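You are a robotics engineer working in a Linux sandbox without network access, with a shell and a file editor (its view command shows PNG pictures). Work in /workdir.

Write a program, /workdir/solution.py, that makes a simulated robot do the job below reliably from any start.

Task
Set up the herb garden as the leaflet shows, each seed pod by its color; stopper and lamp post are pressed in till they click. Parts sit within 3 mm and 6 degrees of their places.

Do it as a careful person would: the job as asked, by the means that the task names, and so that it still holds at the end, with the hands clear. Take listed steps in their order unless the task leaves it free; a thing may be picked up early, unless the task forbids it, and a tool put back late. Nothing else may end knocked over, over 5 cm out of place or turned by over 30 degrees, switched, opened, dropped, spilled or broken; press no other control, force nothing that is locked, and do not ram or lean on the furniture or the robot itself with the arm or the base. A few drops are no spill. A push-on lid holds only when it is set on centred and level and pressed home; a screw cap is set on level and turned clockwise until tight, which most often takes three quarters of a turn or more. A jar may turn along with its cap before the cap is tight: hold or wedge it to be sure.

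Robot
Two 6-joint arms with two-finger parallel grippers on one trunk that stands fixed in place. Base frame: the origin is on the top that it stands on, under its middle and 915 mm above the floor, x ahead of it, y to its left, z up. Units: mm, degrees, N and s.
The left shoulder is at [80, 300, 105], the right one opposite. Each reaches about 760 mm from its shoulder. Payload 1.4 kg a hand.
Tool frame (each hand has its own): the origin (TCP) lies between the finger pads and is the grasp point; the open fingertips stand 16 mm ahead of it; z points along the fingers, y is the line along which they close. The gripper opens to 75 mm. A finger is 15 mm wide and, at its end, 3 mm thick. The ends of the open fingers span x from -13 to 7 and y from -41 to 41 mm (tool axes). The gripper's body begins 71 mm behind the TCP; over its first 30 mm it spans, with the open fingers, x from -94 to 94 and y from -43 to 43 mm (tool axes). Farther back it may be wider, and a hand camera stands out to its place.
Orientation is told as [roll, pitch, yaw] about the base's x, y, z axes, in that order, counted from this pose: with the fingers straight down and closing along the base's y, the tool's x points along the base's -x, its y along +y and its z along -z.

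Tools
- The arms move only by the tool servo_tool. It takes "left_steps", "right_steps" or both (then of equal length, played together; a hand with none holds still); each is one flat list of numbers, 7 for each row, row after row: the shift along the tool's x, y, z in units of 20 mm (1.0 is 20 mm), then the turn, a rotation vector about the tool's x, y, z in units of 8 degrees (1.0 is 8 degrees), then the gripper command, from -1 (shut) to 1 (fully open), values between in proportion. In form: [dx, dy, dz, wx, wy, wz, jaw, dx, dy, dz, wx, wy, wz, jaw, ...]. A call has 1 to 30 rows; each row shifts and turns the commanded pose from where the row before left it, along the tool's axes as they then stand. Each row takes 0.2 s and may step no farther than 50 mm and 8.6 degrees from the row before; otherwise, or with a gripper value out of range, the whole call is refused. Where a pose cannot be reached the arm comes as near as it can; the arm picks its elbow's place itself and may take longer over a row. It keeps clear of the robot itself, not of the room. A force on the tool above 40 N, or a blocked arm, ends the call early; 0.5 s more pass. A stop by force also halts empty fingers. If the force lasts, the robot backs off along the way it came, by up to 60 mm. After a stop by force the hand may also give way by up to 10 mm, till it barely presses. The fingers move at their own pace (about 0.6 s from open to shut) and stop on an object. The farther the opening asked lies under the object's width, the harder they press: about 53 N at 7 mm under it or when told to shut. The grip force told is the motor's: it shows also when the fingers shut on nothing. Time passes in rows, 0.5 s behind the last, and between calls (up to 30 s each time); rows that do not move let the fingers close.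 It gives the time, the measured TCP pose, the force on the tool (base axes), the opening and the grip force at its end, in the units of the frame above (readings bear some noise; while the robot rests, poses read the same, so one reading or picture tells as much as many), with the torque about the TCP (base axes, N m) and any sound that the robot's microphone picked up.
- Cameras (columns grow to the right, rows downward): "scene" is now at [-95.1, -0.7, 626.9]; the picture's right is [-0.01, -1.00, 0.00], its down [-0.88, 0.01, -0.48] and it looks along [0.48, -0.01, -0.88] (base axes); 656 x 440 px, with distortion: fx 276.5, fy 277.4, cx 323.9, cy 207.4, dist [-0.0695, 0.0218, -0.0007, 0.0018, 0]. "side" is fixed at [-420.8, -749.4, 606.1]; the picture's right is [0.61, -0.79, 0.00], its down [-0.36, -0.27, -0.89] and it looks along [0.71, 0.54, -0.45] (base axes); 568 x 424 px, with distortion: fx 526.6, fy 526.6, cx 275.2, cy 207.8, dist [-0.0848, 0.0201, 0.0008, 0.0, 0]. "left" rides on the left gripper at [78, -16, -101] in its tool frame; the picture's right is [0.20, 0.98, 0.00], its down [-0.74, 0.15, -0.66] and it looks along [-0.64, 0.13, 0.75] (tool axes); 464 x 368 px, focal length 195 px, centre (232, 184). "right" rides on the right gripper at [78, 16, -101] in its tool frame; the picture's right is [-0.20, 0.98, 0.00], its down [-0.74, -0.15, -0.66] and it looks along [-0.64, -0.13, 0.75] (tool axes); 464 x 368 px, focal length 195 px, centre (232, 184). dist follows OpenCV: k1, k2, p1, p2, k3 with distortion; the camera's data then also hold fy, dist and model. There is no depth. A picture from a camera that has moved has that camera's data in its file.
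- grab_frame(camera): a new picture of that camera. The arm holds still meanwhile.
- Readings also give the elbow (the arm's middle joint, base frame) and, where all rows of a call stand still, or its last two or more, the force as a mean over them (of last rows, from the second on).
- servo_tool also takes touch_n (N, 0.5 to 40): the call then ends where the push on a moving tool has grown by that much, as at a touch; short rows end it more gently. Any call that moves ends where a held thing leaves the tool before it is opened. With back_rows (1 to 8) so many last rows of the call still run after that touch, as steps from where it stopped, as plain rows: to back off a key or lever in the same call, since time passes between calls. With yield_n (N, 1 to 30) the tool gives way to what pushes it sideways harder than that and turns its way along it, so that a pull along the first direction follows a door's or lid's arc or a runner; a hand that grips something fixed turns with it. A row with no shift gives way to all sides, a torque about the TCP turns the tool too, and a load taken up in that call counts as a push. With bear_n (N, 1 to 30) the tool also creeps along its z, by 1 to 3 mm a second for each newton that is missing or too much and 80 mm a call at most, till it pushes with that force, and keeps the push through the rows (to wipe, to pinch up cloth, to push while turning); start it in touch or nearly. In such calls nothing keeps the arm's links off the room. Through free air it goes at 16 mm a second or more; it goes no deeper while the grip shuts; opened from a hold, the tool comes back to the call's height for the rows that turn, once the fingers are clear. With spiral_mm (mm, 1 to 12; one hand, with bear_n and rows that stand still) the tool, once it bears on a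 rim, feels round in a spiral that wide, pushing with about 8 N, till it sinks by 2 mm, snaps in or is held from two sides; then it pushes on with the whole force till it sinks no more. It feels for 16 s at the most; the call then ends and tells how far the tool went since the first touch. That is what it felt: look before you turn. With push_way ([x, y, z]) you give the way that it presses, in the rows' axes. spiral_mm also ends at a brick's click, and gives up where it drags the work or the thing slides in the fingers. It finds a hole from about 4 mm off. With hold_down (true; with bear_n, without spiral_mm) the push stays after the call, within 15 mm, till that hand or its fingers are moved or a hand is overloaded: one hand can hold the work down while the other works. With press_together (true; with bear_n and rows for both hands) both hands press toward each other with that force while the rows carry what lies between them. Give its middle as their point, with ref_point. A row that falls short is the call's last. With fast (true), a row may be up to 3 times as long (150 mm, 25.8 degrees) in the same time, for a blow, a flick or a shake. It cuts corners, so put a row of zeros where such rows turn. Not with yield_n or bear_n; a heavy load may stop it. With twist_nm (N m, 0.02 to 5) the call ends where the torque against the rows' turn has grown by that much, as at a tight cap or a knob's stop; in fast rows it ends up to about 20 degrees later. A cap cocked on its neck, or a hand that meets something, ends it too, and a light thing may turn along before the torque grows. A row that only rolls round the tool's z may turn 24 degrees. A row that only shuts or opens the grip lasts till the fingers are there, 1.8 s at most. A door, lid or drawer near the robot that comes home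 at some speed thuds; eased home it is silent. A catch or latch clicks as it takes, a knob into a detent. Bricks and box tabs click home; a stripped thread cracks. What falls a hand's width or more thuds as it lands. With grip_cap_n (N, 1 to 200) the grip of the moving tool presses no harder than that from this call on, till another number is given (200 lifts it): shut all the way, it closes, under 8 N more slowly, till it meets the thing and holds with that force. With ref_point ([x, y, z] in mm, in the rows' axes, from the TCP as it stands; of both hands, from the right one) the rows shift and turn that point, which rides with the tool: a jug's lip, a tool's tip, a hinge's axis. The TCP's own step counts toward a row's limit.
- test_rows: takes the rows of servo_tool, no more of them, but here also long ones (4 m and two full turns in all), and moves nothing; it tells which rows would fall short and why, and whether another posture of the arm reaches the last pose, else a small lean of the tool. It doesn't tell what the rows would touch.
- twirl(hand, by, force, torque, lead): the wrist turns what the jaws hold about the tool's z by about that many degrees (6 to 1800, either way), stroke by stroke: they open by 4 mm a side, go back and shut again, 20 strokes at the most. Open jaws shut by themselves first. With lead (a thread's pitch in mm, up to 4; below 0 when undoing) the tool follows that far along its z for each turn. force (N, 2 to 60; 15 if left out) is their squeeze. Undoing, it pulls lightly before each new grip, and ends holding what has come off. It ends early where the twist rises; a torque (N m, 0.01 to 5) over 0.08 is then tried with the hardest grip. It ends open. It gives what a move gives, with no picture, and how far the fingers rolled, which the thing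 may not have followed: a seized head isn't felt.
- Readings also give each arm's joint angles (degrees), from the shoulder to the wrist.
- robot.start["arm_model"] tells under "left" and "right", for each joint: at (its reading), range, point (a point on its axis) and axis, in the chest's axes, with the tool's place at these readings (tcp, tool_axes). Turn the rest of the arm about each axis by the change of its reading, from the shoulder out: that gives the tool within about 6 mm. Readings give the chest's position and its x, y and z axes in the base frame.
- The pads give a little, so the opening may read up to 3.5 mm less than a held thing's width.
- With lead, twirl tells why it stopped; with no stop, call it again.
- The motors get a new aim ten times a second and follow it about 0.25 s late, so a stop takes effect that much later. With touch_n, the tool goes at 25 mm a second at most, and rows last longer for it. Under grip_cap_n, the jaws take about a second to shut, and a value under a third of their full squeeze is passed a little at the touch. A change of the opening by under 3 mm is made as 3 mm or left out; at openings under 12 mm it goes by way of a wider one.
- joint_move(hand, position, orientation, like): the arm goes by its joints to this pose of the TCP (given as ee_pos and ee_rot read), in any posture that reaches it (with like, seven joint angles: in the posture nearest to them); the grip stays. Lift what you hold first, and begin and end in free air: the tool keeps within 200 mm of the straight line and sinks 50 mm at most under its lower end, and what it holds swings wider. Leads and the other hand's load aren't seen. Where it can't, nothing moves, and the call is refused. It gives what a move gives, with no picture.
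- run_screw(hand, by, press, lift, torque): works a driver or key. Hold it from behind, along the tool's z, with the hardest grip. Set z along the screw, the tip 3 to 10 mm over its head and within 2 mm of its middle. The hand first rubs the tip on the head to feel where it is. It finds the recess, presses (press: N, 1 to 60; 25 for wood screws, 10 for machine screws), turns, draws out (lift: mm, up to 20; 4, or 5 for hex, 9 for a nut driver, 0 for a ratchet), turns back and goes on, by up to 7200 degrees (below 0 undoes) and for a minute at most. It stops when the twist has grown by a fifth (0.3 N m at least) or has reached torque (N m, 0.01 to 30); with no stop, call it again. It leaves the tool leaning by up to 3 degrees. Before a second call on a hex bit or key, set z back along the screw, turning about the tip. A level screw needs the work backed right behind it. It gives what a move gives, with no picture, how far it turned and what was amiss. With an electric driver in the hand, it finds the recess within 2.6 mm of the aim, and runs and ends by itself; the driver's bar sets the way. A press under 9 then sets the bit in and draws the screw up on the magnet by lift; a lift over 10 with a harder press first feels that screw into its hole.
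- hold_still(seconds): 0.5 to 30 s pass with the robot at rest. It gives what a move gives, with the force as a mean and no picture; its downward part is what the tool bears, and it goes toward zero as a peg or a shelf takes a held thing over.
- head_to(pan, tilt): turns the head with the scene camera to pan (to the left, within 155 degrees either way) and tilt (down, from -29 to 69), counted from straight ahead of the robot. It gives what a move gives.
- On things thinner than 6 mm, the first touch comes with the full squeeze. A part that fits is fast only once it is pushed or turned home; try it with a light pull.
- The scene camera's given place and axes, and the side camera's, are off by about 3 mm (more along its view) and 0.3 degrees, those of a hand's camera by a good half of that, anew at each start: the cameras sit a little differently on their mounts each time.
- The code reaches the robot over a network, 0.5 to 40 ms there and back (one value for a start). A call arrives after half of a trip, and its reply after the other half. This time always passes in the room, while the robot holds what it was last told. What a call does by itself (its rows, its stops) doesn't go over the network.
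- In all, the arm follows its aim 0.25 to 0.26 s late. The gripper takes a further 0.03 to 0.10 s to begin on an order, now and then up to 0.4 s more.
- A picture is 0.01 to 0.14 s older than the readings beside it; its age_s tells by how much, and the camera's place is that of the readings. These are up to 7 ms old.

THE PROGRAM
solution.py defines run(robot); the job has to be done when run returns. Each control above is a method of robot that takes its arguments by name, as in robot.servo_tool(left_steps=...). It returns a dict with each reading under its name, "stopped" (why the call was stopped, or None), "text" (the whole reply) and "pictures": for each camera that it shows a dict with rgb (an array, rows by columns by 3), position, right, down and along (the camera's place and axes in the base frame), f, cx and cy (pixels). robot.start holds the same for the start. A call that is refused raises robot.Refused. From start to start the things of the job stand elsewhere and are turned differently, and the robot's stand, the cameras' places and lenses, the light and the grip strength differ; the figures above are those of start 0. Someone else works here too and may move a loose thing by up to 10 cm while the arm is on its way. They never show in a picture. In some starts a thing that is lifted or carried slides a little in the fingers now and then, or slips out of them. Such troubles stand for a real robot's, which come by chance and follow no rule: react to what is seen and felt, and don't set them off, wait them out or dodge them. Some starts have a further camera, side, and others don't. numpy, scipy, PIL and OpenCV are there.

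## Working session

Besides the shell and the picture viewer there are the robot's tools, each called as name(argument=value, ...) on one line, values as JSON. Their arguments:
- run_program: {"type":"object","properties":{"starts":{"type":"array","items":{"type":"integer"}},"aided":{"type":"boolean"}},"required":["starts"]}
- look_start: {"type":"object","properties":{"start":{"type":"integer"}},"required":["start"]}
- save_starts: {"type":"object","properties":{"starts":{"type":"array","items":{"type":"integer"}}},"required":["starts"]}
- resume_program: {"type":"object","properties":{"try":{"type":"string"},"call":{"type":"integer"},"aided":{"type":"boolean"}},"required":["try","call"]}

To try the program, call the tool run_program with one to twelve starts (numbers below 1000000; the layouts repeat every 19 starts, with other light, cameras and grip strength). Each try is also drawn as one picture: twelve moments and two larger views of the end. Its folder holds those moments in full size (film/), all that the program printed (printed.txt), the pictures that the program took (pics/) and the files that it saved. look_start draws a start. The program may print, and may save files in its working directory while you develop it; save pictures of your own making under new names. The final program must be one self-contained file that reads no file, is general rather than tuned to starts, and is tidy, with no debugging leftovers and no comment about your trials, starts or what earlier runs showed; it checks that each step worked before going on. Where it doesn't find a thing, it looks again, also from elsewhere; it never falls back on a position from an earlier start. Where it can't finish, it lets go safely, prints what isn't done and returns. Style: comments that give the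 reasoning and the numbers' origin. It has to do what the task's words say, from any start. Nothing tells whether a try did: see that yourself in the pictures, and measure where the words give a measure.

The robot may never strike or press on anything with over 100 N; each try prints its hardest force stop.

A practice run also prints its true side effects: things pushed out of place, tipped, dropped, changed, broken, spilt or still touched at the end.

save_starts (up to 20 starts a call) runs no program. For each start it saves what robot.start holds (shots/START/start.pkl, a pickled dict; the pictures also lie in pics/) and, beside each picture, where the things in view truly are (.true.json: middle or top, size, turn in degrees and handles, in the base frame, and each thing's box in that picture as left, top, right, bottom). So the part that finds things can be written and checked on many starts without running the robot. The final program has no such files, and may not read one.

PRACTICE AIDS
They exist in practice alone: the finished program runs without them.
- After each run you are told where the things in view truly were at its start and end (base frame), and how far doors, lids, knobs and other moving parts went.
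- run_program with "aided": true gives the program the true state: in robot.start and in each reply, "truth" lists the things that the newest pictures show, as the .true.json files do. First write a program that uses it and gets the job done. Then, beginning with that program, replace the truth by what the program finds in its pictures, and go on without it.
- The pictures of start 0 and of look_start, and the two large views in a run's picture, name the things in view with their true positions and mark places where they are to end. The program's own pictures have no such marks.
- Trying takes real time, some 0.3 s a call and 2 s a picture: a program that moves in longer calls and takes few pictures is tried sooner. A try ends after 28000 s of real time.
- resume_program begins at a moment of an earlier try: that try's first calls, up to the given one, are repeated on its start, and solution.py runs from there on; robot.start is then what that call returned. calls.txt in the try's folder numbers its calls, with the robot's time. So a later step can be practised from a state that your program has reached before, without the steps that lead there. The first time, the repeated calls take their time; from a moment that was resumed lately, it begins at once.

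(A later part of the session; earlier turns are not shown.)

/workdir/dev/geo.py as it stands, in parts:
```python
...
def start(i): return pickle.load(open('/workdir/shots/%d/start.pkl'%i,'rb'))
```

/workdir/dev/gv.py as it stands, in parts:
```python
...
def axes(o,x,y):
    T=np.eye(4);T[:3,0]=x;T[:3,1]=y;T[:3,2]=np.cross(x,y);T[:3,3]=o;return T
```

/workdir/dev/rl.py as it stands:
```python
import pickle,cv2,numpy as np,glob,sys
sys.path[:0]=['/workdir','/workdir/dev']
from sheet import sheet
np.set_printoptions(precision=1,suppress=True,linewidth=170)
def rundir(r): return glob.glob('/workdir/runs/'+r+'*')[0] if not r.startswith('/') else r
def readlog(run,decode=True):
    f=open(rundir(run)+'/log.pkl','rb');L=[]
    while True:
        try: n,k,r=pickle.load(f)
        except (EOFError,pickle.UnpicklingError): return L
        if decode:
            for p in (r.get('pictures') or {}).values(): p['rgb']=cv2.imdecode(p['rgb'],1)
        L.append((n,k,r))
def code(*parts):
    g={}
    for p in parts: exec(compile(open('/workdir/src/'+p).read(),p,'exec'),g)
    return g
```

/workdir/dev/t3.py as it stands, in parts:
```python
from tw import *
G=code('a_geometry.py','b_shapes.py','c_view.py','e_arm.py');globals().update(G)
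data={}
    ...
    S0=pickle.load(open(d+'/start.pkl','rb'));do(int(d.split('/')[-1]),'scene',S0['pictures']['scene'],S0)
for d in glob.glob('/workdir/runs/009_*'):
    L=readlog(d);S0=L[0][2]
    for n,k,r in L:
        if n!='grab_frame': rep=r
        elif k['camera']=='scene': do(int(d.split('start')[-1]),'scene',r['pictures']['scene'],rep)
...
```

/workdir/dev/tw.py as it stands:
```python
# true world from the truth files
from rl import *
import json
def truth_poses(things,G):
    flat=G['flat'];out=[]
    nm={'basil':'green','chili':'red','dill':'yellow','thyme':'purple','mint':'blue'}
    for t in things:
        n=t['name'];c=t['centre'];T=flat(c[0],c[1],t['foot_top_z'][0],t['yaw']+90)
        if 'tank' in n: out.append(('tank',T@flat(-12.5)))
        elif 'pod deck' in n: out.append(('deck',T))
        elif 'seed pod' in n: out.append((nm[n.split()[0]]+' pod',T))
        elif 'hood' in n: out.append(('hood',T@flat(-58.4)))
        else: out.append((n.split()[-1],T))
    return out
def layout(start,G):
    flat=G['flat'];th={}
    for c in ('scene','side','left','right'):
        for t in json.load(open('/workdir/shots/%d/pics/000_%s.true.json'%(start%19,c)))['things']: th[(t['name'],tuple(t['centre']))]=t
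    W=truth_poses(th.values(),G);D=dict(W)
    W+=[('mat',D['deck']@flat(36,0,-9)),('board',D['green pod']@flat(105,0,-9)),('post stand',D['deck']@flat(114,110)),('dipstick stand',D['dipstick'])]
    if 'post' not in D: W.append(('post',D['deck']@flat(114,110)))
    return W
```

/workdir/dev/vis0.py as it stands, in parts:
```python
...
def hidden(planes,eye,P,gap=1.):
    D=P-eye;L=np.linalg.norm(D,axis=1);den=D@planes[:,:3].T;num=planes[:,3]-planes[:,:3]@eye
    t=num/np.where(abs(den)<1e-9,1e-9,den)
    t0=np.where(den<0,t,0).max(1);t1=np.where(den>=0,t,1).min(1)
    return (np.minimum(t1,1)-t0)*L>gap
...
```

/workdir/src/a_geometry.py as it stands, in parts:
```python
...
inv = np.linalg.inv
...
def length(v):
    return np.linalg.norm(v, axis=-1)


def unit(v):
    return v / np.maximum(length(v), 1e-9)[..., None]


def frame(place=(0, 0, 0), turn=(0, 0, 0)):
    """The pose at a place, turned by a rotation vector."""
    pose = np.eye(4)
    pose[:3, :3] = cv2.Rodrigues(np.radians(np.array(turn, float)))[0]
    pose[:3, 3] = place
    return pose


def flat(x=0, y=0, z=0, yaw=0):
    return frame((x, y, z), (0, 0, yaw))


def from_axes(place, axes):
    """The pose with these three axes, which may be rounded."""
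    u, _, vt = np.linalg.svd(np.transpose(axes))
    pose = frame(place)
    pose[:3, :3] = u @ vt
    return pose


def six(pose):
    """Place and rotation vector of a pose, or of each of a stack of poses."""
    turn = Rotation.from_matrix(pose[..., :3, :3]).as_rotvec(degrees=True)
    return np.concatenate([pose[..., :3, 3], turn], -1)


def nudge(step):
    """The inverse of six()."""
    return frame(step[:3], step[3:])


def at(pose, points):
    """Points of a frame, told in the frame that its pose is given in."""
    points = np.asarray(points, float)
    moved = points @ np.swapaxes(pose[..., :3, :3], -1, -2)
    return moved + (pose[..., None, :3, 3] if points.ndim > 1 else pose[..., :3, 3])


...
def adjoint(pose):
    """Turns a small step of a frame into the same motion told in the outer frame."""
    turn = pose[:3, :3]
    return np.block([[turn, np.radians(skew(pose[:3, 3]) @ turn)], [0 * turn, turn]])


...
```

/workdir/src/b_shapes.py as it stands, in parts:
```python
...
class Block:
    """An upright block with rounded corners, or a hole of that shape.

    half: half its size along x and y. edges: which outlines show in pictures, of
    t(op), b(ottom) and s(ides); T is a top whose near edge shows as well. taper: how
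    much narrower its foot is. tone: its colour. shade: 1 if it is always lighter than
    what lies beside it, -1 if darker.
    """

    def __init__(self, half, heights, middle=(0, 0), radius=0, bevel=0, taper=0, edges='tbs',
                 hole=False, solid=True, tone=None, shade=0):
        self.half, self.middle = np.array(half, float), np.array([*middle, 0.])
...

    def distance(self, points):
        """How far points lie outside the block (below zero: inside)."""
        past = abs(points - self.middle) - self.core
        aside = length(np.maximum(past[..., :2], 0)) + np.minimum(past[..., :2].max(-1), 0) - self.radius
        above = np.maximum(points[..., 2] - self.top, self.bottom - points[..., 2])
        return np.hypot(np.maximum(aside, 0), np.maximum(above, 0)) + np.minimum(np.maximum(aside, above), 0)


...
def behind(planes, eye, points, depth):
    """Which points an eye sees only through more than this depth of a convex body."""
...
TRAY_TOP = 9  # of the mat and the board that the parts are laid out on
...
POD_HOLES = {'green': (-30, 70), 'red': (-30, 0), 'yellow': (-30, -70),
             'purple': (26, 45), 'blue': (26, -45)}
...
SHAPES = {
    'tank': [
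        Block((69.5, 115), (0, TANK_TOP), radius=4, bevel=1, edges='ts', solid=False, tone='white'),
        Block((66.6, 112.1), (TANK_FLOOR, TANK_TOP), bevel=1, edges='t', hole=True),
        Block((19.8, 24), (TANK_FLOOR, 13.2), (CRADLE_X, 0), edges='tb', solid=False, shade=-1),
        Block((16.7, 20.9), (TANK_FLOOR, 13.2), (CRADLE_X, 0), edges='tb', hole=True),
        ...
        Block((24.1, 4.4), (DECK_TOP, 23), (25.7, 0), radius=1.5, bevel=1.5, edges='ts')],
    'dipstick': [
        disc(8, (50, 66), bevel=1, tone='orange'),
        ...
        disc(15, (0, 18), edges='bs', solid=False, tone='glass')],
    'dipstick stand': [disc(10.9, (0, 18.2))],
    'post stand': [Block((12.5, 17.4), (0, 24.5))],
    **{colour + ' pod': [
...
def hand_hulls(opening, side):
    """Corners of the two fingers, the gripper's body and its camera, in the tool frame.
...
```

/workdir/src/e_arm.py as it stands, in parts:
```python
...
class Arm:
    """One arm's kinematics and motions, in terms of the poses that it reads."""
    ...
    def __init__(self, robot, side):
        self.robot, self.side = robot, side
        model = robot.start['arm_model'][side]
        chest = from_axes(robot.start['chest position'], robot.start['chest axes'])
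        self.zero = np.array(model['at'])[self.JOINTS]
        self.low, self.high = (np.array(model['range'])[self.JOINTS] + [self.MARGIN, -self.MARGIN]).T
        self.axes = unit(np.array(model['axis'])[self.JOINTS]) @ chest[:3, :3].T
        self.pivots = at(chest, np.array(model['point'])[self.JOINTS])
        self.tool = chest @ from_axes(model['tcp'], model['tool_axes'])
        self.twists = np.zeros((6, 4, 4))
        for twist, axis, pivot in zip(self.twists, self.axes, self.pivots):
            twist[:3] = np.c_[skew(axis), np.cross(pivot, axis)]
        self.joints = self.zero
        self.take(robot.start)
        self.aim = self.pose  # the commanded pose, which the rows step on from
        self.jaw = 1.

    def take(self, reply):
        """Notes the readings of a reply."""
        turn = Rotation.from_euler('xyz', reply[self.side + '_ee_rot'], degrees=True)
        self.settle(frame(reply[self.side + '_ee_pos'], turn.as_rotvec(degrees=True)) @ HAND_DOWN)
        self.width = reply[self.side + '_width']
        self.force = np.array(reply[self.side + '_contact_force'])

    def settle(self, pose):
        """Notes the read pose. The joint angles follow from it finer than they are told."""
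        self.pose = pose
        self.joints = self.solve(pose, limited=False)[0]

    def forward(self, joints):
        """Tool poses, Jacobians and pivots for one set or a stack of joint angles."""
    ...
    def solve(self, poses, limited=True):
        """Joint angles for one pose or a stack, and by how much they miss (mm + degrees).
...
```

```bash
cd /workdir/src && cat > c_view.py <<'E'


# ------------------------------------------------------------------ pictures

# Colours in View.image's channels, less the counter's colour, which takes out the
# exposure and the colour cast. They are medians over pictures under many lights.
TONES = {'white': (0, -.09, -.14), 'black': (-1.2, -.05, -.12), 'slate': (-.6, -.06, -.12),
         'steel': (-.2, -.02, -.1), 'glass': (-.2, -.02, -.1), 'mat': (-.35, -.22, -.02),
         'wood': (-.32, .22, .32), 'teal': (-.63, -.73, -.49), 'orange': (-.36, .35, .38),
         'green': (-.76, -.5, .13), 'red': (-.95, .87, .36), 'yellow': (-.33, .12, .65),
         'purple': (-.74, .33, -.33), 'blue': (-.7, -.36, -.51)}


def blurred(image, sigma):
    return cv2.GaussianBlur(image, (0, 0), sigma)


class View:
    """A picture, prepared for finding edges and colours. Points are in the camera's frame."""

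    def __init__(self, picture):
        self.told = from_axes(picture['position'], [picture['right'], picture['down'], picture['along']])
        self.focal = np.array([picture['f'], picture.get('fy', picture['f'])])
        self.centre = np.array([picture['cx'], picture['cy']]) - .5
        self.dist = picture.get('dist')
        self.rgb = picture['rgb']
        self.size = np.array(self.rgb.shape[1::-1])
        # Logarithms make an edge equally strong in sun and shade. The three channels
        # are lightness, red against green, and yellow against blue.
        logs = np.log(blurred(self.rgb.astype(np.float32), .6) + 25)
        self.image = logs @ np.array([[.3, 1, .4], [.5, -1, .4], [.2, 0, -.8]], np.float32)
        self.counter = None  # the counter's colour, once it has been read off
        self.maps = {}

    def pixels(self, points):
        x, y = (points[..., i] / np.maximum(points[..., 2], 1) for i in (0, 1))
        if self.dist is not None:
            k1, k2, p1, p2, _ = self.dist
            r2 = np.minimum(x * x + y * y, 4)
            gain = 1 + k1 * r2 + k2 * r2 * r2
            x, y = (x * gain + 2 * p1 * x * y + p2 * (r2 + 2 * x * x),
                    y * gain + 2 * p2 * x * y + p1 * (r2 + 2 * y * y))
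        return np.stack([x, y], -1) * self.focal + self.centre

    def shows(self, points):
        pixels = self.pixels(points)
        return ((pixels > 4) & (pixels < self.size - 5)).all(-1) & (points[..., 2] > 20)

    def lookup(self, pixels):
        """Row and column of the nearest pixels, to index a map with."""
        index = np.clip(pixels + .5, 0, self.size - 1).astype(int)
        return index[..., 1], index[..., 0]

    def edge_map(self, blur):
        """How clearly an edge faces each of eight ways at each pixel; 0 on speckle."""
        if blur not in self.maps:
            image = blurred(self.image, blur / 2)
            dx, dy = (cv2.Sobel(image, -1, *way) * max(1, blur / 2) / 8 for way in ((1, 0), (0, 1)))
            rise = np.array([length(dx * np.cos(a) + dy * np.sin(a)) for a in np.arange(8) * np.pi / 8], np.float32)
            rise -= np.roll(rise, 4, 0)
            self.maps[blur] = np.array([blurred(layer / (abs(layer) + .04), blur * .7) for layer in rise])
        return self.maps[blur]

    def tone_map(self, tone):
        """How well each pixel has a colour, from 0 to 1. Strong colours vary more."""
        if tone not in self.maps:
            mean = np.array(TONES[tone])
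            spread = np.array([.35, 0, 0]) + np.array([0, 1, 1]) * (.07 + .25 * length(mean[1:]))
            self.maps[tone] = np.exp(-length((self.image - self.counter - mean) / spread) ** 2 / 2)
        return self.maps[tone]

    def likeness(self, outline, pixels, blur):
        """How much the picture looks like each point of an outline put at these pixels."""
        way = np.round(np.arctan2(outline.normals[:, 1], outline.normals[:, 0]) * 8 / np.pi).astype(int) % 8
        score = self.edge_map(blur)[(way, *self.lookup(pixels))]
        for tone in set(outline.tones) - {''}:
            own = outline.tones == tone
            step = (1 + blur) * outline.normals[own]
            inside, outside = (self.tone_map(tone)[self.lookup(pixels[..., own, :] + way * step)] for way in (-1, 1))
            score[..., own] = score[..., own] * (.4 + .6 * inside) + .5 * (inside - outside) + .3 * (inside - .5)
        return score

    def crossings(self, outline, reach):
        """Offsets and strengths of the edges that cross the normals of an outline."""
        offsets = np.arange(-reach - 1, reach + 1.01, .5)
        normals, profile = outline.normals[:, None], 0
        for aside in (-1.2, 0, 1.2):
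            grid = outline.pixels[:, None] + offsets[:, None] * normals + aside * normals[..., ::-1] * (1, -1)
            profile += cv2.remap(self.image, grid.astype(np.float32), None, cv2.INTER_CUBIC,
                                 borderMode=cv2.BORDER_REPLICATE) / 3
        change = profile[:, 2:] - profile[:, :-2]
        rise = length(change) * (change[..., 0] * outline.shades[:, None] <= 0)
        before, here, after = rise[:, :-2], rise[:, 1:-1], rise[:, 2:]
        peak = (here > before) & (here >= after) & (here > .015)
        # A parabola through three samples places the peak between them.
        places = offsets[2:-2] + (before - after) / 4 / np.where(peak, before - 2 * here + after, -1)
        return places, np.where(peak, here / (here + .05), 0)


class Outline:
    """The edges of a shape that a camera can see, at a pose in the camera's frame."""

    def __init__(self, view, blocks, pose, screens=()):
        eye = inv(pose)[:3, 3]
        columns = []
        for block in blocks:
            points, along, out, shades = block.outline(eye)
            keep = np.ones(len(points), bool)
            for other in blocks:
                if other.solid and other is not block and not (block.hole and other.holds(block)):
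                    keep &= ~behind(other.planes, eye, points, 1.5 + 2 * other.bevel)
            extra = np.full(len(points), block.spacing), np.full(len(points), block.tone or '', 'U8')
            columns.append([column[keep] for column in (points, along, out, shades, *extra)])
        self.view = view
        self.points, self.along, self.out, self.shades, self.spacings, self.tones = map(np.concatenate, zip(*columns))
        self.place(pose)
        self.whole = self.weights.sum()
        if screens:
            self.keep(in_sight(view, screens, at(pose, self.points)))
            self.place(pose)

    def keep(self, chosen):
        for name in ('points', 'along', 'out', 'shades', 'spacings', 'tones'):
            setattr(self, name, getattr(self, name)[chosen])

    def place(self, pose):
        """Projects the points, and notes how their pixels move with a step of the pose."""
        seen = at(pose, self.points)
        self.pixels = self.view.pixels(seen)
        shift = np.stack([(self.view.pixels(seen + .1 * axis) - self.pixels) / .1 for axis in pose[:3, :3].T], -1)
        self.motion = np.concatenate([shift, np.radians(np.cross(self.points[:, None], shift))], -1)
        along, out = ((shift @ way[..., None])[..., 0] for way in (self.along, self.out))
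        across = unit(along)[:, ::-1] * (1, -1)
        self.normals = across * np.sign((across * out).sum(1))[:, None]
        # Points less than 3 pixels apart tell much the same, so they share one weight.
        self.weights = np.minimum(length(along) * self.spacings / 3, 1)


def in_sight(view, screens, points):
    """Which points are in the picture and not hidden. A screen is (planes, depth)."""
    clear = view.shows(points)
    for planes, depth in screens:
        clear[clear] = ~behind(planes, np.zeros(3), points[clear], depth)
    return clear
E
python - <<'E'
s=open('/workdir/src/b_shapes.py').read()
s=s.replace('''    def distance(self, points):''','''    def holds(self, other):
        return self.bottom <= other.bottom and other.top <= self.top

    def distance(self, points):''')
open('/workdir/src/b_shapes.py','w').write(s)
E
cat > d_world.py <<'E'


# ----------------------------------------------------------------- the world

def spreads(shift, height, tilt, yaw):
    return np.array([shift, shift, height, tilt, tilt, yaw], float)


class Node:
    """A frame whose pose within its parent is estimated: a thing, a hand or a camera."""

    def __init__(self, name, slot, parent, local):
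        self.name, self.slot, self.parent, self.local = name, slot, parent, local
        self.blocks = SHAPES.get(name, [])
        self.round = name.split()[-1] in ('pod', 'dome', 'stopper', 'dipstick') or name == 'dipstick stand'
        self.located = False

    @property
    def pose(self):
        return self.local if self.parent is None else self.parent.pose @ self.local

    @property
    def place(self):
        return self.pose[:3, 3]

    @property
    def lineage(self):
        return [self] + (self.parent.lineage if self.parent else [])

    @property
    def radius(self):
        return max(length(block.rim).max() for block in self.blocks)


class Estimate:
    """A Kalman filter over a tree of frames. Its state is a small step of each."""

    def __init__(self):
        self.nodes, self.covariance = [], np.zeros((0, 0))

    def add(self, name, parent=None, local=np.eye(4), spread=np.zeros(6)):
        count = len(self.covariance)
        self.nodes.append(Node(name, slice(count, count + 6), parent, local))
        self.covariance = np.pad(self.covariance, (0, 6))
        self.loosen(self.nodes[-1], spread)
        return self.nodes[-1]

    def loosen(self, node, spread, axes=np.eye(4)):
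        """Admits that a node may have moved, along axes given in its own frame."""
        step = adjoint(axes) * spread
        self.covariance[node.slot, node.slot] += step @ step.T

    def fade(self, node, share):
        """Keeps only a share of what is known of a node's step from its parent."""
        node.local = nudge(share * six(node.local))
        self.covariance[node.slot] *= share
        self.covariance[:, node.slot] *= share

    def put(self, node, parent, local, spread):
        """Forgets a node's pose and begins anew."""
        self.fade(node, 0)
        node.parent, node.local, node.located = parent, local, True
        self.loosen(node, spread)

    def relative(self, node, other):
        """How the state moves a node against another, in the node's own axes."""
        rows, back = np.zeros((6, len(self.covariance))), inv(node.pose)
        for sign, chain in ((1, node.lineage), (-1, other.lineage if other else [])):
            for link in chain:
                rows[:, link.slot] += sign * adjoint(back @ link.pose)
        return rows

    def doubt(self, node, other):
        """The standard deviations of a node's pose against another."""
        rows = self.relative(node, other)
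        return np.sqrt(np.diag(rows @ self.covariance @ rows.T).clip(0))

    def attach(self, node, parent):
        """From now on a node rides with another."""
        change = np.eye(len(self.covariance))
        change[node.slot] = self.relative(node, parent)
        self.covariance = change @ self.covariance @ change.T
        node.parent, node.local = parent, inv(parent.pose) @ node.pose if parent else node.pose

    def update(self, rows, noise, information, evidence):
        """Takes in evidence on rows @ state + noise, given in information form."""
        prior = rows @ self.covariance @ rows.T + noise
        gain = self.covariance @ rows.T @ inv(np.eye(len(rows)) + information @ prior)
        step = gain @ evidence
        self.covariance -= gain @ information @ rows @ self.covariance
        self.covariance = (self.covariance + self.covariance.T) / 2
        for node in self.nodes:
            node.local = node.local @ nudge(step[node.slot])

    def constrain(self, node, other, local, spread):
        """Takes in that a node has about this pose in another's frame."""
        information = np.diag(1 / np.square(spread))
        offset = six(inv(node.pose) @ (other.pose if other else np.eye(4)) @ local)
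        self.update(self.relative(node, other), np.zeros((6, 6)), information, information @ offset)


class World(Estimate):
    """Where the things, hands and cameras are, as far as the pictures have shown."""

    def __init__(self, start, arms):
        super().__init__()
        self.arms, self.random = arms, np.random.default_rng(0)
        self.told, self.cameras, self.hands, self.counter = {}, {}, {}, {}
        self.told['scene'] = self.add('told')
        # The cameras' errors are the ones that the robot's description gives.
        self.cameras['scene'] = self.add('camera', self.told['scene'], spread=spreads(2.5, 4, .3, .3))
        self.mounts = {}
        for side, arm in arms.items():
            # A hand's error has a lasting part and a part that changes with the posture.
            self.told[side] = self.add('told', local=arm.pose)
            lasting = self.add('twist', self.told[side], spread=spreads(2.5, 2.5, 1.8, 2.8))
            self.hands[side] = self.add('hand', lasting, spread=self.SWAY)
            self.mounts[side] = inv(arm.pose) @ View(start['pictures'][side]).told
            self.cameras[side] = self.add('camera', self.hands[side], self.mounts[side], spreads(1.4, 2.2, .2, .2))
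        self.things = [self.add(name) for name in [*SHAPES, *['dome'] * 4]]

    SWAY = spreads(2, 2, .5, .5)

    def __getitem__(self, name):
        return next(thing for thing in self.things if thing.name == name)

    @property
    def known(self):
        return [thing for thing in self.things if thing.located]

    def follow_arms(self):
        """Takes over the arms' readings. A hand's error drifts as the arm travels."""
        for side, arm in self.arms.items():
            way = six(inv(self.told[side].local) @ arm.pose)
            self.told[side].local = arm.pose
            share = np.exp(-(length(way[:3]) + 4 * length(way[3:])) / 400)
            self.fade(self.hands[side], share)
            self.loosen(self.hands[side], self.SWAY * np.sqrt(1 - share ** 2))

    def open(self, camera, picture):
        """Makes a view of a picture, and notes where its camera was."""
        view = View(picture)
        view.camera, view.name = self.cameras[camera], camera
        if camera == 'scene':
            self.told[camera].local = view.told
            self.loosen(view.camera, spreads(.2, .2, .03, .03))
        else:
            self.arms[camera].settle(view.told @ inv(self.mounts[camera]))
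        self.follow_arms()
        bare = np.mgrid[0:450:15, -600:600:15, :1].reshape(3, -1).T.astype(float)
        for thing in self.known:
            bare = bare[thing.blocks[0].distance(at(inv(thing.pose), bare)) > 15]
        bare = at(inv(view.camera.pose), bare)
        bare = bare[in_sight(view, self.screens(view), bare)]
        if len(bare) > 60 or camera not in self.counter:
            self.counter[camera] = np.median(view.image[view.lookup(view.pixels(bare))], 0)
        view.counter = self.counter[camera]
        return view

    def robot_hulls(self, side):
        """Corners of the convex pieces of an arm, in the base frame."""
        arm, hand = self.arms[side], self.hands[side].pose
        pivots = arm.forward(arm.joints)[2]
        ball = unit(np.array([way for way in itertools.product((-1., 0, 1), repeat=3) if any(way)]))
        links = [np.vstack([pivots[a] + radius * ball, pivots[b] + radius * ball])
                 for a, b, radius in ((0, 2, 55), (2, 3, 45), (3, 5, 45))]
        return [at(hand, hull) for hull in hand_hulls(arm.width, side)] + links

    def screens(self, view, apart=None):
        """What may hide things in a view, as planes in the camera's frame."""
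        eye, found = view.camera.pose, []
        for side in self.arms:
            for hull in self.robot_hulls(side):
                planes = ConvexHull(at(inv(eye), hull)).equations * (1, 1, 1, -1)
                planes[:, 3] += 2  # the hull's own edge must not be taken for a thing's
                if (planes[:, 3] < 0).any():  # else the camera is inside it
                    found.append((planes, 0))
        for thing in self.known:
            pose = inv(eye) @ thing.pose
            for block in thing.blocks:
                if block.solid and thing is not apart:
                    normals = block.planes[:, :3] @ pose[:3, :3].T
                    found.append((np.c_[normals, block.planes[:, 3] + normals @ pose[:3, 3]], 1.5 + 2 * block.bevel))
        return found

    def outline(self, view, thing):
        return Outline(view, thing.blocks, inv(view.camera.pose) @ thing.pose, self.screens(view, thing))

    def observe(self, view):
        """Fits all things in a view. Returns how well each one that should show does."""
        tank = self['tank']
        loose = [thing for thing in self.known if self.doubt(thing, tank)[:2].max() > 3 or thing.parent in self.hands.values()]
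        scores = self.align(view, [thing for thing in self.known if thing not in loose])
        for thing in sorted(loose, key=lambda thing: -thing.radius):
            scores.update(self.align(view, [thing]))
        return scores

    def align(self, view, things, again=True):
        """Fits the outlines of things to a view's edges, and learns from those that fit."""
        outlines = {thing: self.outline(view, thing) for thing in things}
        outlines = {thing: line for thing, line in outlines.items() if line.weights.sum() > max(5, line.whole / 10)}
        if not outlines:
            return {}
        poses = [inv(view.camera.pose) @ thing.pose for thing in outlines]
        lines = list(outlines.values())
        # Each thing has seven unknowns: a step of its pose, and how far its edges seem
        # to lie outside it, as blur and glare make them do. A fit is never perfect, so
        # each view adds an error of its own, of about a tenth of a pixel.
        rows = np.vstack([np.pad(self.relative(thing, view.camera), ((0, 1), (0, 0))) for thing in outlines])
        noise = np.diag(np.concatenate([[*[.08 + .1 * pose[2, 3] / view.focal[0]] * 3, .1, .1, .1, .25]
                                        for pose in poses]) ** 2)
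        prior = rows @ self.covariance @ rows.T + noise
        steps = self.guess(view, lines, prior)
        moved = max(length(line.motion @ step[:6]).mean() for line, step in zip(lines, steps))
        for width in (1.8, 1.2, .8):
            information, evidence = np.zeros_like(prior), np.zeros_like(steps)
            matches = []
            for line, pose, step in zip(lines, poses, steps):
                line.place(pose @ nudge(step[:6]))
                slope = np.c_[(line.normals[:, None] @ line.motion)[:, 0], np.ones(len(line.points))]
                places, strengths = view.crossings(line, round(2 * width) + 1)
                matches.append((slope, places + (slope[:, :6] @ step[:6])[:, None], strengths))
            for _ in range(4):
                fits = []
                for i, (line, (slope, places, strengths)) in enumerate(zip(lines, matches)):
                    misses = places - (slope @ steps[i])[:, None]
                    pull = strengths / (1 + (misses / width) ** 2) ** 2
                    best = np.arange(len(pull)), pull.argmax(1)
                    weights = line.weights * pull[best]
                    fits.append(weights.sum() / line.weights.sum())
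                    # An edge is placed to 0.3 pixels, but a long one no better than 40 points.
                    weights *= min(1, 40 / max(weights.sum(), 1)) / .3 ** 2
                    information[7 * i:7 * i + 7, 7 * i:7 * i + 7] = slope.T @ (weights[:, None] * slope)
                    evidence[i] = slope.T @ (weights * places[best])
                steps = (prior @ np.linalg.solve(np.eye(len(prior)) + information @ prior, evidence.ravel())).reshape(-1, 7)
        scores = {thing: float(np.average(view.likeness(line, line.pixels, 1), weights=line.weights))
                  for thing, line in outlines.items()}
        self.fits = dict(zip(outlines, fits))
        trusted = np.repeat([score > FAINT for score in scores.values()], 7)
        covariance = self.covariance.copy()
        self.update(rows, noise, information * trusted, evidence.ravel() * trusted)
        if again and moved > 3:
            # What hides what has changed with so long a step: fit once more from here.
            self.covariance = covariance
            return self.align(view, things, again=False)
        return scores

    def guess(self, view, lines, prior):
        """The steps that put outlines roughly on their edges, found by trying many."""
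        sizes, ways = np.linalg.eigh(prior)
        root = ways * np.sqrt(sizes.clip(0))
        stride = 1 + sum(len(line.points) for line in lines) // 400
        motions = [line.motion @ root[7 * i:7 * i + 6] for i, line in enumerate(lines)]
        # Only the few ways that shift pixels noticeably need to be tried.
        flow = np.concatenate(motions).reshape(-1, len(root))
        shifts, ways = np.linalg.eigh(flow.T @ flow / len(flow) * 2)
        ways = ways[:, shifts > .4 ** 2][:, -6:]
        if not ways.size:
            return np.zeros((len(lines), 7))
        reach = np.sqrt(shifts[-ways.shape[1]:])
        tries = self.random.normal(size=(int(np.clip(150 * np.prod(reach.clip(1)), 150, 2500)), len(reach))) * 1.3
        tries[0] = 0
        for blur in (3, 2, 1, 1):
            if blur == 1 or reach[-1] > blur:
                score = -(tries ** 2).sum(1) / 2
                total = sum(line.weights.sum() for line in lines)
                for line, motion in zip(lines, motions):
                    pixels = line.pixels + np.moveaxis(motion @ ways @ tries.T, -1, 0)
                    score += view.likeness(line, pixels, blur) @ line.weights * min(1.5, 60 / total)
                best = tries[np.argsort(-score)[:8]]
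                jitter = self.random.normal(size=(30, *best.shape)) * np.minimum(.6 * blur / reach, .5)
                tries = np.vstack([best, *(best + jitter)])
        return (root @ ways @ best[0]).reshape(-1, 7)

    def support(self, places):
        """The height at which a loose thing stands at each of these places."""
        heights = np.zeros(len(places))
        for name, height in (('mat', TRAY_TOP), ('board', TRAY_TOP)):
            tray = self[name]
            if tray.located:
                heights[tray.blocks[0].distance(at(inv(tray.pose), np.c_[places[:, :2], 3 + 0 * heights])) < 0] = height
        return heights

    def search(self, view, thing, centre, reach):
        """The likeliest upright pose of a thing within reach of a place, and its score."""
        back = inv(view.camera.pose)
        scale = length(at(back, centre)) / view.focal[0]  # mm a pixel
        coarse = int(np.clip(thing.radius / scale / 10, 1, 5))
        step = 1.6 * coarse * scale
        turn = 0 if thing.round else min(np.degrees(step / thing.radius), 12)
        grid = np.arange(-reach, reach, step)
        tries = np.array(list(itertools.product(grid, grid, np.arange(-90, 90, turn) if turn else [0])))
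        tries = tries[length(tries[:, :2]) < reach] + (*centre[:2], 0)
        screens, jitter = self.screens(view, thing), np.array([step, step, turn]) / 2
        others = [other for other in self.known if other is not thing and other.name not in BESIDE]
        for blur in (coarse, (coarse + 1) // 2, 1, 1):
            feet = np.c_[tries[:, :2], self.support(tries) * (thing.name not in ('mat', 'board'))]
            keep = (feet[:, 0] > 100) & (feet[:, 0] < 560) & view.shows(at(back, feet))
            for other in others:
                keep &= other.blocks[0].distance(at(inv(other.pose), feet) * (1, 1, 0) + (0, 0, other.blocks[0].top)) > 6
            tries, feet = tries[keep], feet[keep]
            if not len(tries):
                return None, 0
            # An outline changes slowly with the pose, so tries that lie near share one.
            scores = np.zeros(len(tries))
            _, groups = np.unique(np.round(tries / (.25 * scale * view.focal[0], .25 * scale * view.focal[0], 20)), axis=0, return_inverse=True)
            for group in range(groups.max() + 1):
                chosen = np.flatnonzero(groups == group)
                middle = back @ flat(*feet[chosen].mean(0), tries[chosen, 2].mean())
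                line = Outline(view, thing.blocks, middle)
                line.keep(slice(None, None, 1 + len(line.points) // (60 if blur > 1 else 150)))
                line.place(middle)
                spin = np.exp(1j * np.radians(tries[chosen, 2:])) * (line.points[:, 0] + 1j * line.points[:, 1])
                points = at(back, np.stack(np.broadcast_arrays(spin.real, spin.imag, line.points[:, 2]), -1) + feet[chosen, None])
                scores[chosen] = view.likeness(line, view.pixels(points), blur) * view.shows(points) @ line.weights / line.weights.sum()
            order = np.argsort(-scores)[:25]
            found = flat(*feet[order[0]], tries[order[0], 2]), scores[order[0]]
            tries = np.vstack([tries[order], *(tries[order] + self.random.normal(size=(25, len(order), 3)) * jitter)])
            jitter = jitter / 2
        return found


FAINT = .15
BESIDE = ('mat', 'board', 'post stand', 'dipstick stand')
E
cd ../dev; cat > t4.py <<'E'
from tw import *
import time
G=code('a_geometry.py','b_shapes.py','c_view.py','d_world.py','e_arm.py');globals().update(G)
for d in sorted(glob.glob('/workdir/runs/009_*')):
    L=readlog(d);start=int(d.split('start')[-1]);W=layout(start,G)
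    class R: start=L[0][2]
    arms={s:Arm(R,s) for s in ('left','right')};w=World(R.start,arms);V=[]
    for n,k,r in L[1:]:
        if n!='grab_frame':
            for a in arms.values(): a.take(r)
        elif k['camera']=='scene': V.append(r['pictures']['scene'])
        else: break
        if len(V)==2: break
    print(d)
    def find(t,vi,c,reach):
        t0=time.time();v=views[vi];w.told['scene'].local=v.told;T,s=w.search(v,t,np.array(c,float),reach)
        e=min((six(inv(P)@T) for n,P in W if n==t.name),key=lambda e:length(e[:2]))
        w.put(t,None,T,spreads(4,.3,.1,0 if t.round else 3));sc=w.align(v,[t])
        e2=min((six(inv(P)@t.pose) for n,P in W if n==t.name),key=lambda e:length(e[:2]))
        print('  %-15s %.2f'%(t.name,s),e[[0,1,5]],'fit %.2f %.2f'%(sc.get(t,-1),w.fits.get(t,-1)),e2[[0,1,5]],'%.1fs'%(time.time()-t0))
    views=[w.open('scene',p) for p in V]
    find(w['tank'],0,(300,0,0),300);find(w['mat'],0,(300,350,0),300);find(w['board'],1,(300,-400,0),300)
    for n in ('deck','pump','stopper','dipstick','post'): find(w[n],0,w['mat'].place,220)
    for n in ['hood']+[c+' pod' for c in POD_HOLES]: find(w[n],1,w['board'].place,220)
    for t in w.things:
        if t.name=='dome': find(t,1,w['board'].place,220)
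E
python t4.py
```

```text
/workdir/runs/009_start1
  tank            0.75 [-0.3  0.3  0.4] fit 0.76 0.69 [-0.5  0.3  0.3] 1.1s
  mat             0.65 [-2.   0.5 -0.2] fit 0.63 0.51 [-1.6  0.1 -0.2] 0.3s
  board           0.87 [-0.7 -1.6  0.2] fit 0.87 0.69 [-0.6 -1.1 -0. ] 0.8s
  deck            0.90 [-1.3 -0.6  0.3] fit 0.89 0.69 [-0.7  0.3 -0.1] 0.5s
  pump            0.79 [-2.1  0.5 -4.9] fit 0.74 0.79 [-1.1  0.4 -1. ] 4.2s
  stopper         0.95 [-1.7  0.9 -1. ] fit 0.90 0.68 [-1.6  0.  -1. ] 0.2s
  dipstick        0.56 [ 0.7 -0.7 -1. ] fit 0.53 0.60 [-0.3  0.6 -1. ] 0.2s
  post            0.43 [42.1  1.3  0.9] fit 0.41 0.33 [44.8  4.2  0.3] 2.9s
  hood            0.82 [ 0.9 -0.9  0.1] fit 0.67 0.65 [-0.7 -0.9  0. ] 0.5s
  green pod       0.88 [-0.4 -2.   3. ] fit 0.66 0.70 [-2.1  0.4  3. ] 0.3s
  red pod         0.79 [ 0.9 -2.3  3. ] fit 0.77 0.59 [ 0.6 -1.9  3. ] 0.3s
  yellow pod      0.78 [-0.2 -2.2  3. ] fit 0.77 0.72 [-0.1 -1.8  3. ] 0.3s
  purple pod      0.88 [-0.3 -2.8  3. ] fit 0.74 0.65 [-1.8 -0.3  3. ] 0.3s
  blue pod        0.90 [ 1.6 -2.3  3. ] fit 0.74 0.67 [-0.6 -0.5  3. ] 0.3s
  dome            1.24 [-1.1 -2.5  3. ] fit 1.22 0.68 [-0.6 -2.2  3. ] 0.2s
  dome            1.21 [ 0.6 -1.6  3. ] fit 1.18 0.68 [ 0.9 -2.2  3. ] 0.2s
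  dome            1.18 [ 0.4 -2.2  3. ] fit 1.13 0.69 [ 1.  -2.2  3. ] 0.2s
  dome            1.15 [ 1.  -2.9  3. ] fit 1.10 0.68 [ 1.1 -2.3  3. ] 0.2s
  dome            0.86 [-0. -2.  3.] fit 0.81 0.57 [ 0.7 -2.3  3. ] 0.2s
/workdir/runs/009_start40004
  tank            0.71 [ 3.9 -7.2 -0. ] fit 0.72 0.66 [ 1.7 -7.2  0.1] 1.0s
  mat             0.30 [ 3.7 -6.4  1.1] fit 0.26 0.49 [ 3.9 -5.1 -0.4] 0.3s
  board           0.69 [-1.4 -9.1 -0.3] fit 0.66 0.63 [ 0.6 -8.1 -0.1] 0.6s
  deck            0.49 [ 3.4 -5.7 -0.1] fit 0.49 0.69 [ 4.3 -5.  -0.5] 0.5s
  pump            0.83 [ 2.6 -5.3 -1.1] fit 0.74 0.80 [ 4.2 -5.3 -0.4] 3.7s
  stopper         0.90 [ 4.5 -4.6  4. ] fit 0.87 0.63 [ 3.7 -5.6  4. ] 0.1s
  dipstick        0.66 [ 3.6 -5.3  4. ] fit 0.62 0.62 [ 3.9 -4.3  4. ] 0.2s
  post            0.43 [ -7.4 -14.5 -40.1] fit 0.38 0.48 [ -9.1 -14.3 -39.6] 2.5s
  hood            0.91 [ 2.2 -9.4  0.2] fit 0.85 0.69 [  3.4 -10.4  -0.2] 0.4s
  green pod       0.61 [ 0.2 -7.8 -3. ] fit 0.53 0.71 [-1.1 -5.9 -3. ] 0.3s
  red pod         0.68 [ 0.  -8.7 -3. ] fit 0.65 0.56 [-0.6 -7.9 -3. ] 0.3s
  yellow pod      0.65 [ 1.6 -8.5 -3. ] fit 0.64 0.70 [ 0.9 -8.1 -3. ] 0.3s
  purple pod      0.59 [ 1.  -8.6 -3. ] fit 0.51 0.67 [-1.1 -6.3 -3. ] 0.3s
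  blue pod        0.74 [-0.7 -8.5 -3. ] fit 0.68 0.68 [-1.4 -6.4 -3. ] 0.3s
  dome            0.48 [ 2.5 -8.5 -3. ] fit 0.46 0.68 [ 1.1 -7.5 -3. ] 0.3s
  dome            0.46 [ 1.5 -8.3 -3. ] fit 0.46 0.67 [ 0.9 -7.8 -3. ] 0.2s
  dome            0.44 [ 0.3 -9.  -3. ] fit 0.42 0.67 [ 1.  -9.1 -3. ] 0.2s
  dome            0.39 [ 0.5 -9.9 -3. ] fit 0.37 0.66 [ 0.9 -9.7 -3. ] 0.2s
  dome            0.26 [138.9 -15.6  -3. ] fit -1.00 -1.00 [138.9 -15.6  -3. ] 0.2s
/workdir/runs/009_start60006
  tank            0.73 [ 5.   2.7 -0.7] fit 0.74 0.64 [ 3.2  2.2 -0.5] 1.1s
  mat             0.62 [4.1 2.  0.2] fit 0.61 0.47 [ 3.6  1.6 -0.5] 0.3s
  board           0.84 [ 3.8 -0.9 -0.9] fit 0.82 0.67 [ 4.7 -0.9 -0.4] 0.6s
  deck            0.87 [3.8 0.7 0. ] fit 0.88 0.63 [ 4.   1.2 -0.5] 0.4s
  pump            0.77 [ 1.3  1.5 -2.2] fit 0.69 0.73 [ 3.3  1.8 -1.1] 5.3s
  stopper         0.91 [3.1 2.2 1. ] fit 0.89 0.59 [2.9 1.7 1. ] 0.2s
  dipstick        0.61 [4.8 0.4 1. ] fit 0.57 0.60 [4.3 2.2 1. ] 0.2s
  post            0.42 [ -4.4  -6.5 -14.5] fit 0.38 0.41 [ -5.4  -8.8 -10.2] 3.2s
  hood            0.80 [ 5.4 -1.9  0.1] fit 0.76 0.67 [ 6.8 -3.2 -0.5] 0.5s
  green pod       0.88 [ 3.5 -1.3  1. ] fit 0.74 0.65 [2.1 0.6 1. ] 0.3s
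  red pod         0.74 [ 3.2 -0.1  1. ] fit 0.63 0.62 [2.  1.5 1. ] 0.3s
  yellow pod      0.75 [ 4.7 -2.4  1. ] fit 0.73 0.59 [ 5. -2.  1.] 0.3s
  purple pod      0.88 [ 4.5 -2.1  1. ] fit 0.75 0.63 [2.7 0.1 1. ] 0.3s
  blue pod        0.86 [ 4.1 -2.5  1. ] fit 0.78 0.63 [ 2.6 -0.1  1. ] 0.3s
  dome            1.22 [ 4.5 -0.6  1. ] fit 1.20 0.70 [ 4.9 -1.1  1. ] 0.2s
  dome            1.19 [ 4.3 -1.3  1. ] fit 1.15 0.65 [ 4.7 -1.   1. ] 0.2s
  dome            1.15 [ 3.3 -0.8  1. ] fit 1.13 0.68 [ 4.3 -1.4  1. ] 0.2s
  dome            1.12 [ 3.6 -1.9  1. ] fit 1.07 0.68 [ 4.1 -1.3  1. ] 0.1s
  dome            0.85 [ 4.7 -3.   1. ] fit 0.82 0.56 [ 4.1 -1.5  1. ] 0.2s
/workdir/runs/009_start900009
  tank            0.73 [ 0.3 -0.2 -0.1] fit 0.74 0.67 [-0.  -0.   0.3] 1.0s
  mat             0.39 [-2.3 -2.4  0.2] fit 0.36 0.47 [-2.  -1.3 -0.2] 0.3s
  board           0.66 [ 3.4 -2.  -0.1] fit 0.56 0.61 [ 1.2 -0.7  0.1] 0.6s
  deck            0.62 [-1.4 -1.   0.3] fit 0.61 0.67 [-0.9 -0.6 -0.2] 0.4s
  pump            0.79 [-2.5 -0.6 -3.1] fit 0.70 0.77 [-0.7 -0.5 -0.7] 4.3s
  stopper         0.86 [-0.8  1.9  3. ] fit 0.81 0.66 [-1.2  0.2  3. ] 0.2s
  dipstick        0.67 [-0.8 -1.1  3. ] fit 0.64 0.56 [-1.   0.8  3. ] 0.2s
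  post            0.51 [-12.3  -8.1 -50.4] fit 0.48 0.50 [-14.   -8.9 -50. ] 3.1s
  hood            0.92 [ 3.  -2.4  0.2] fit 0.88 0.68 [ 3.3 -3.3  0. ] 0.5s
  green pod       0.67 [ 0.5 -2.  -8. ] fit 0.53 0.63 [-0.4  0.  -8. ] 0.3s
  red pod         0.68 [ 1.8 -2.6 -8. ] fit 0.67 0.48 [ 1.6 -2.6 -8. ] 0.3s
  yellow pod      0.71 [ 0.3 -2.6 -8. ] fit 0.70 0.69 [ 0.5 -2.5 -8. ] 0.3s
  purple pod      0.69 [ 0.3 -2.4 -8. ] fit 0.68 0.56 [ 0.  -2.1 -8. ] 0.3s
  blue pod        0.79 [ 0.7 -2.3 -8. ] fit 0.76 0.55 [-0.1 -1.3 -8. ] 0.3s
  dome            0.57 [ 1.3 -2.5 -8. ] fit 0.54 0.66 [ 1.1 -2.1 -8. ] 0.2s
  dome            0.52 [ 2.1 -0.9 -8. ] fit 0.51 0.70 [ 1.2 -1.4 -8. ] 0.2s
  dome            0.48 [ 2.  -2.9 -8. ] fit 0.46 0.68 [ 0.8 -2.1 -8. ] 0.2s
  dome            0.45 [ 2.1 -1.8 -8. ] fit 0.41 0.69 [ 1.7 -2.2 -8. ] 0.2s
  dome            0.34 [169.8 -14.7  -8. ] fit -1.00 -1.00 [169.8 -14.7  -8. ] 0.2s
```

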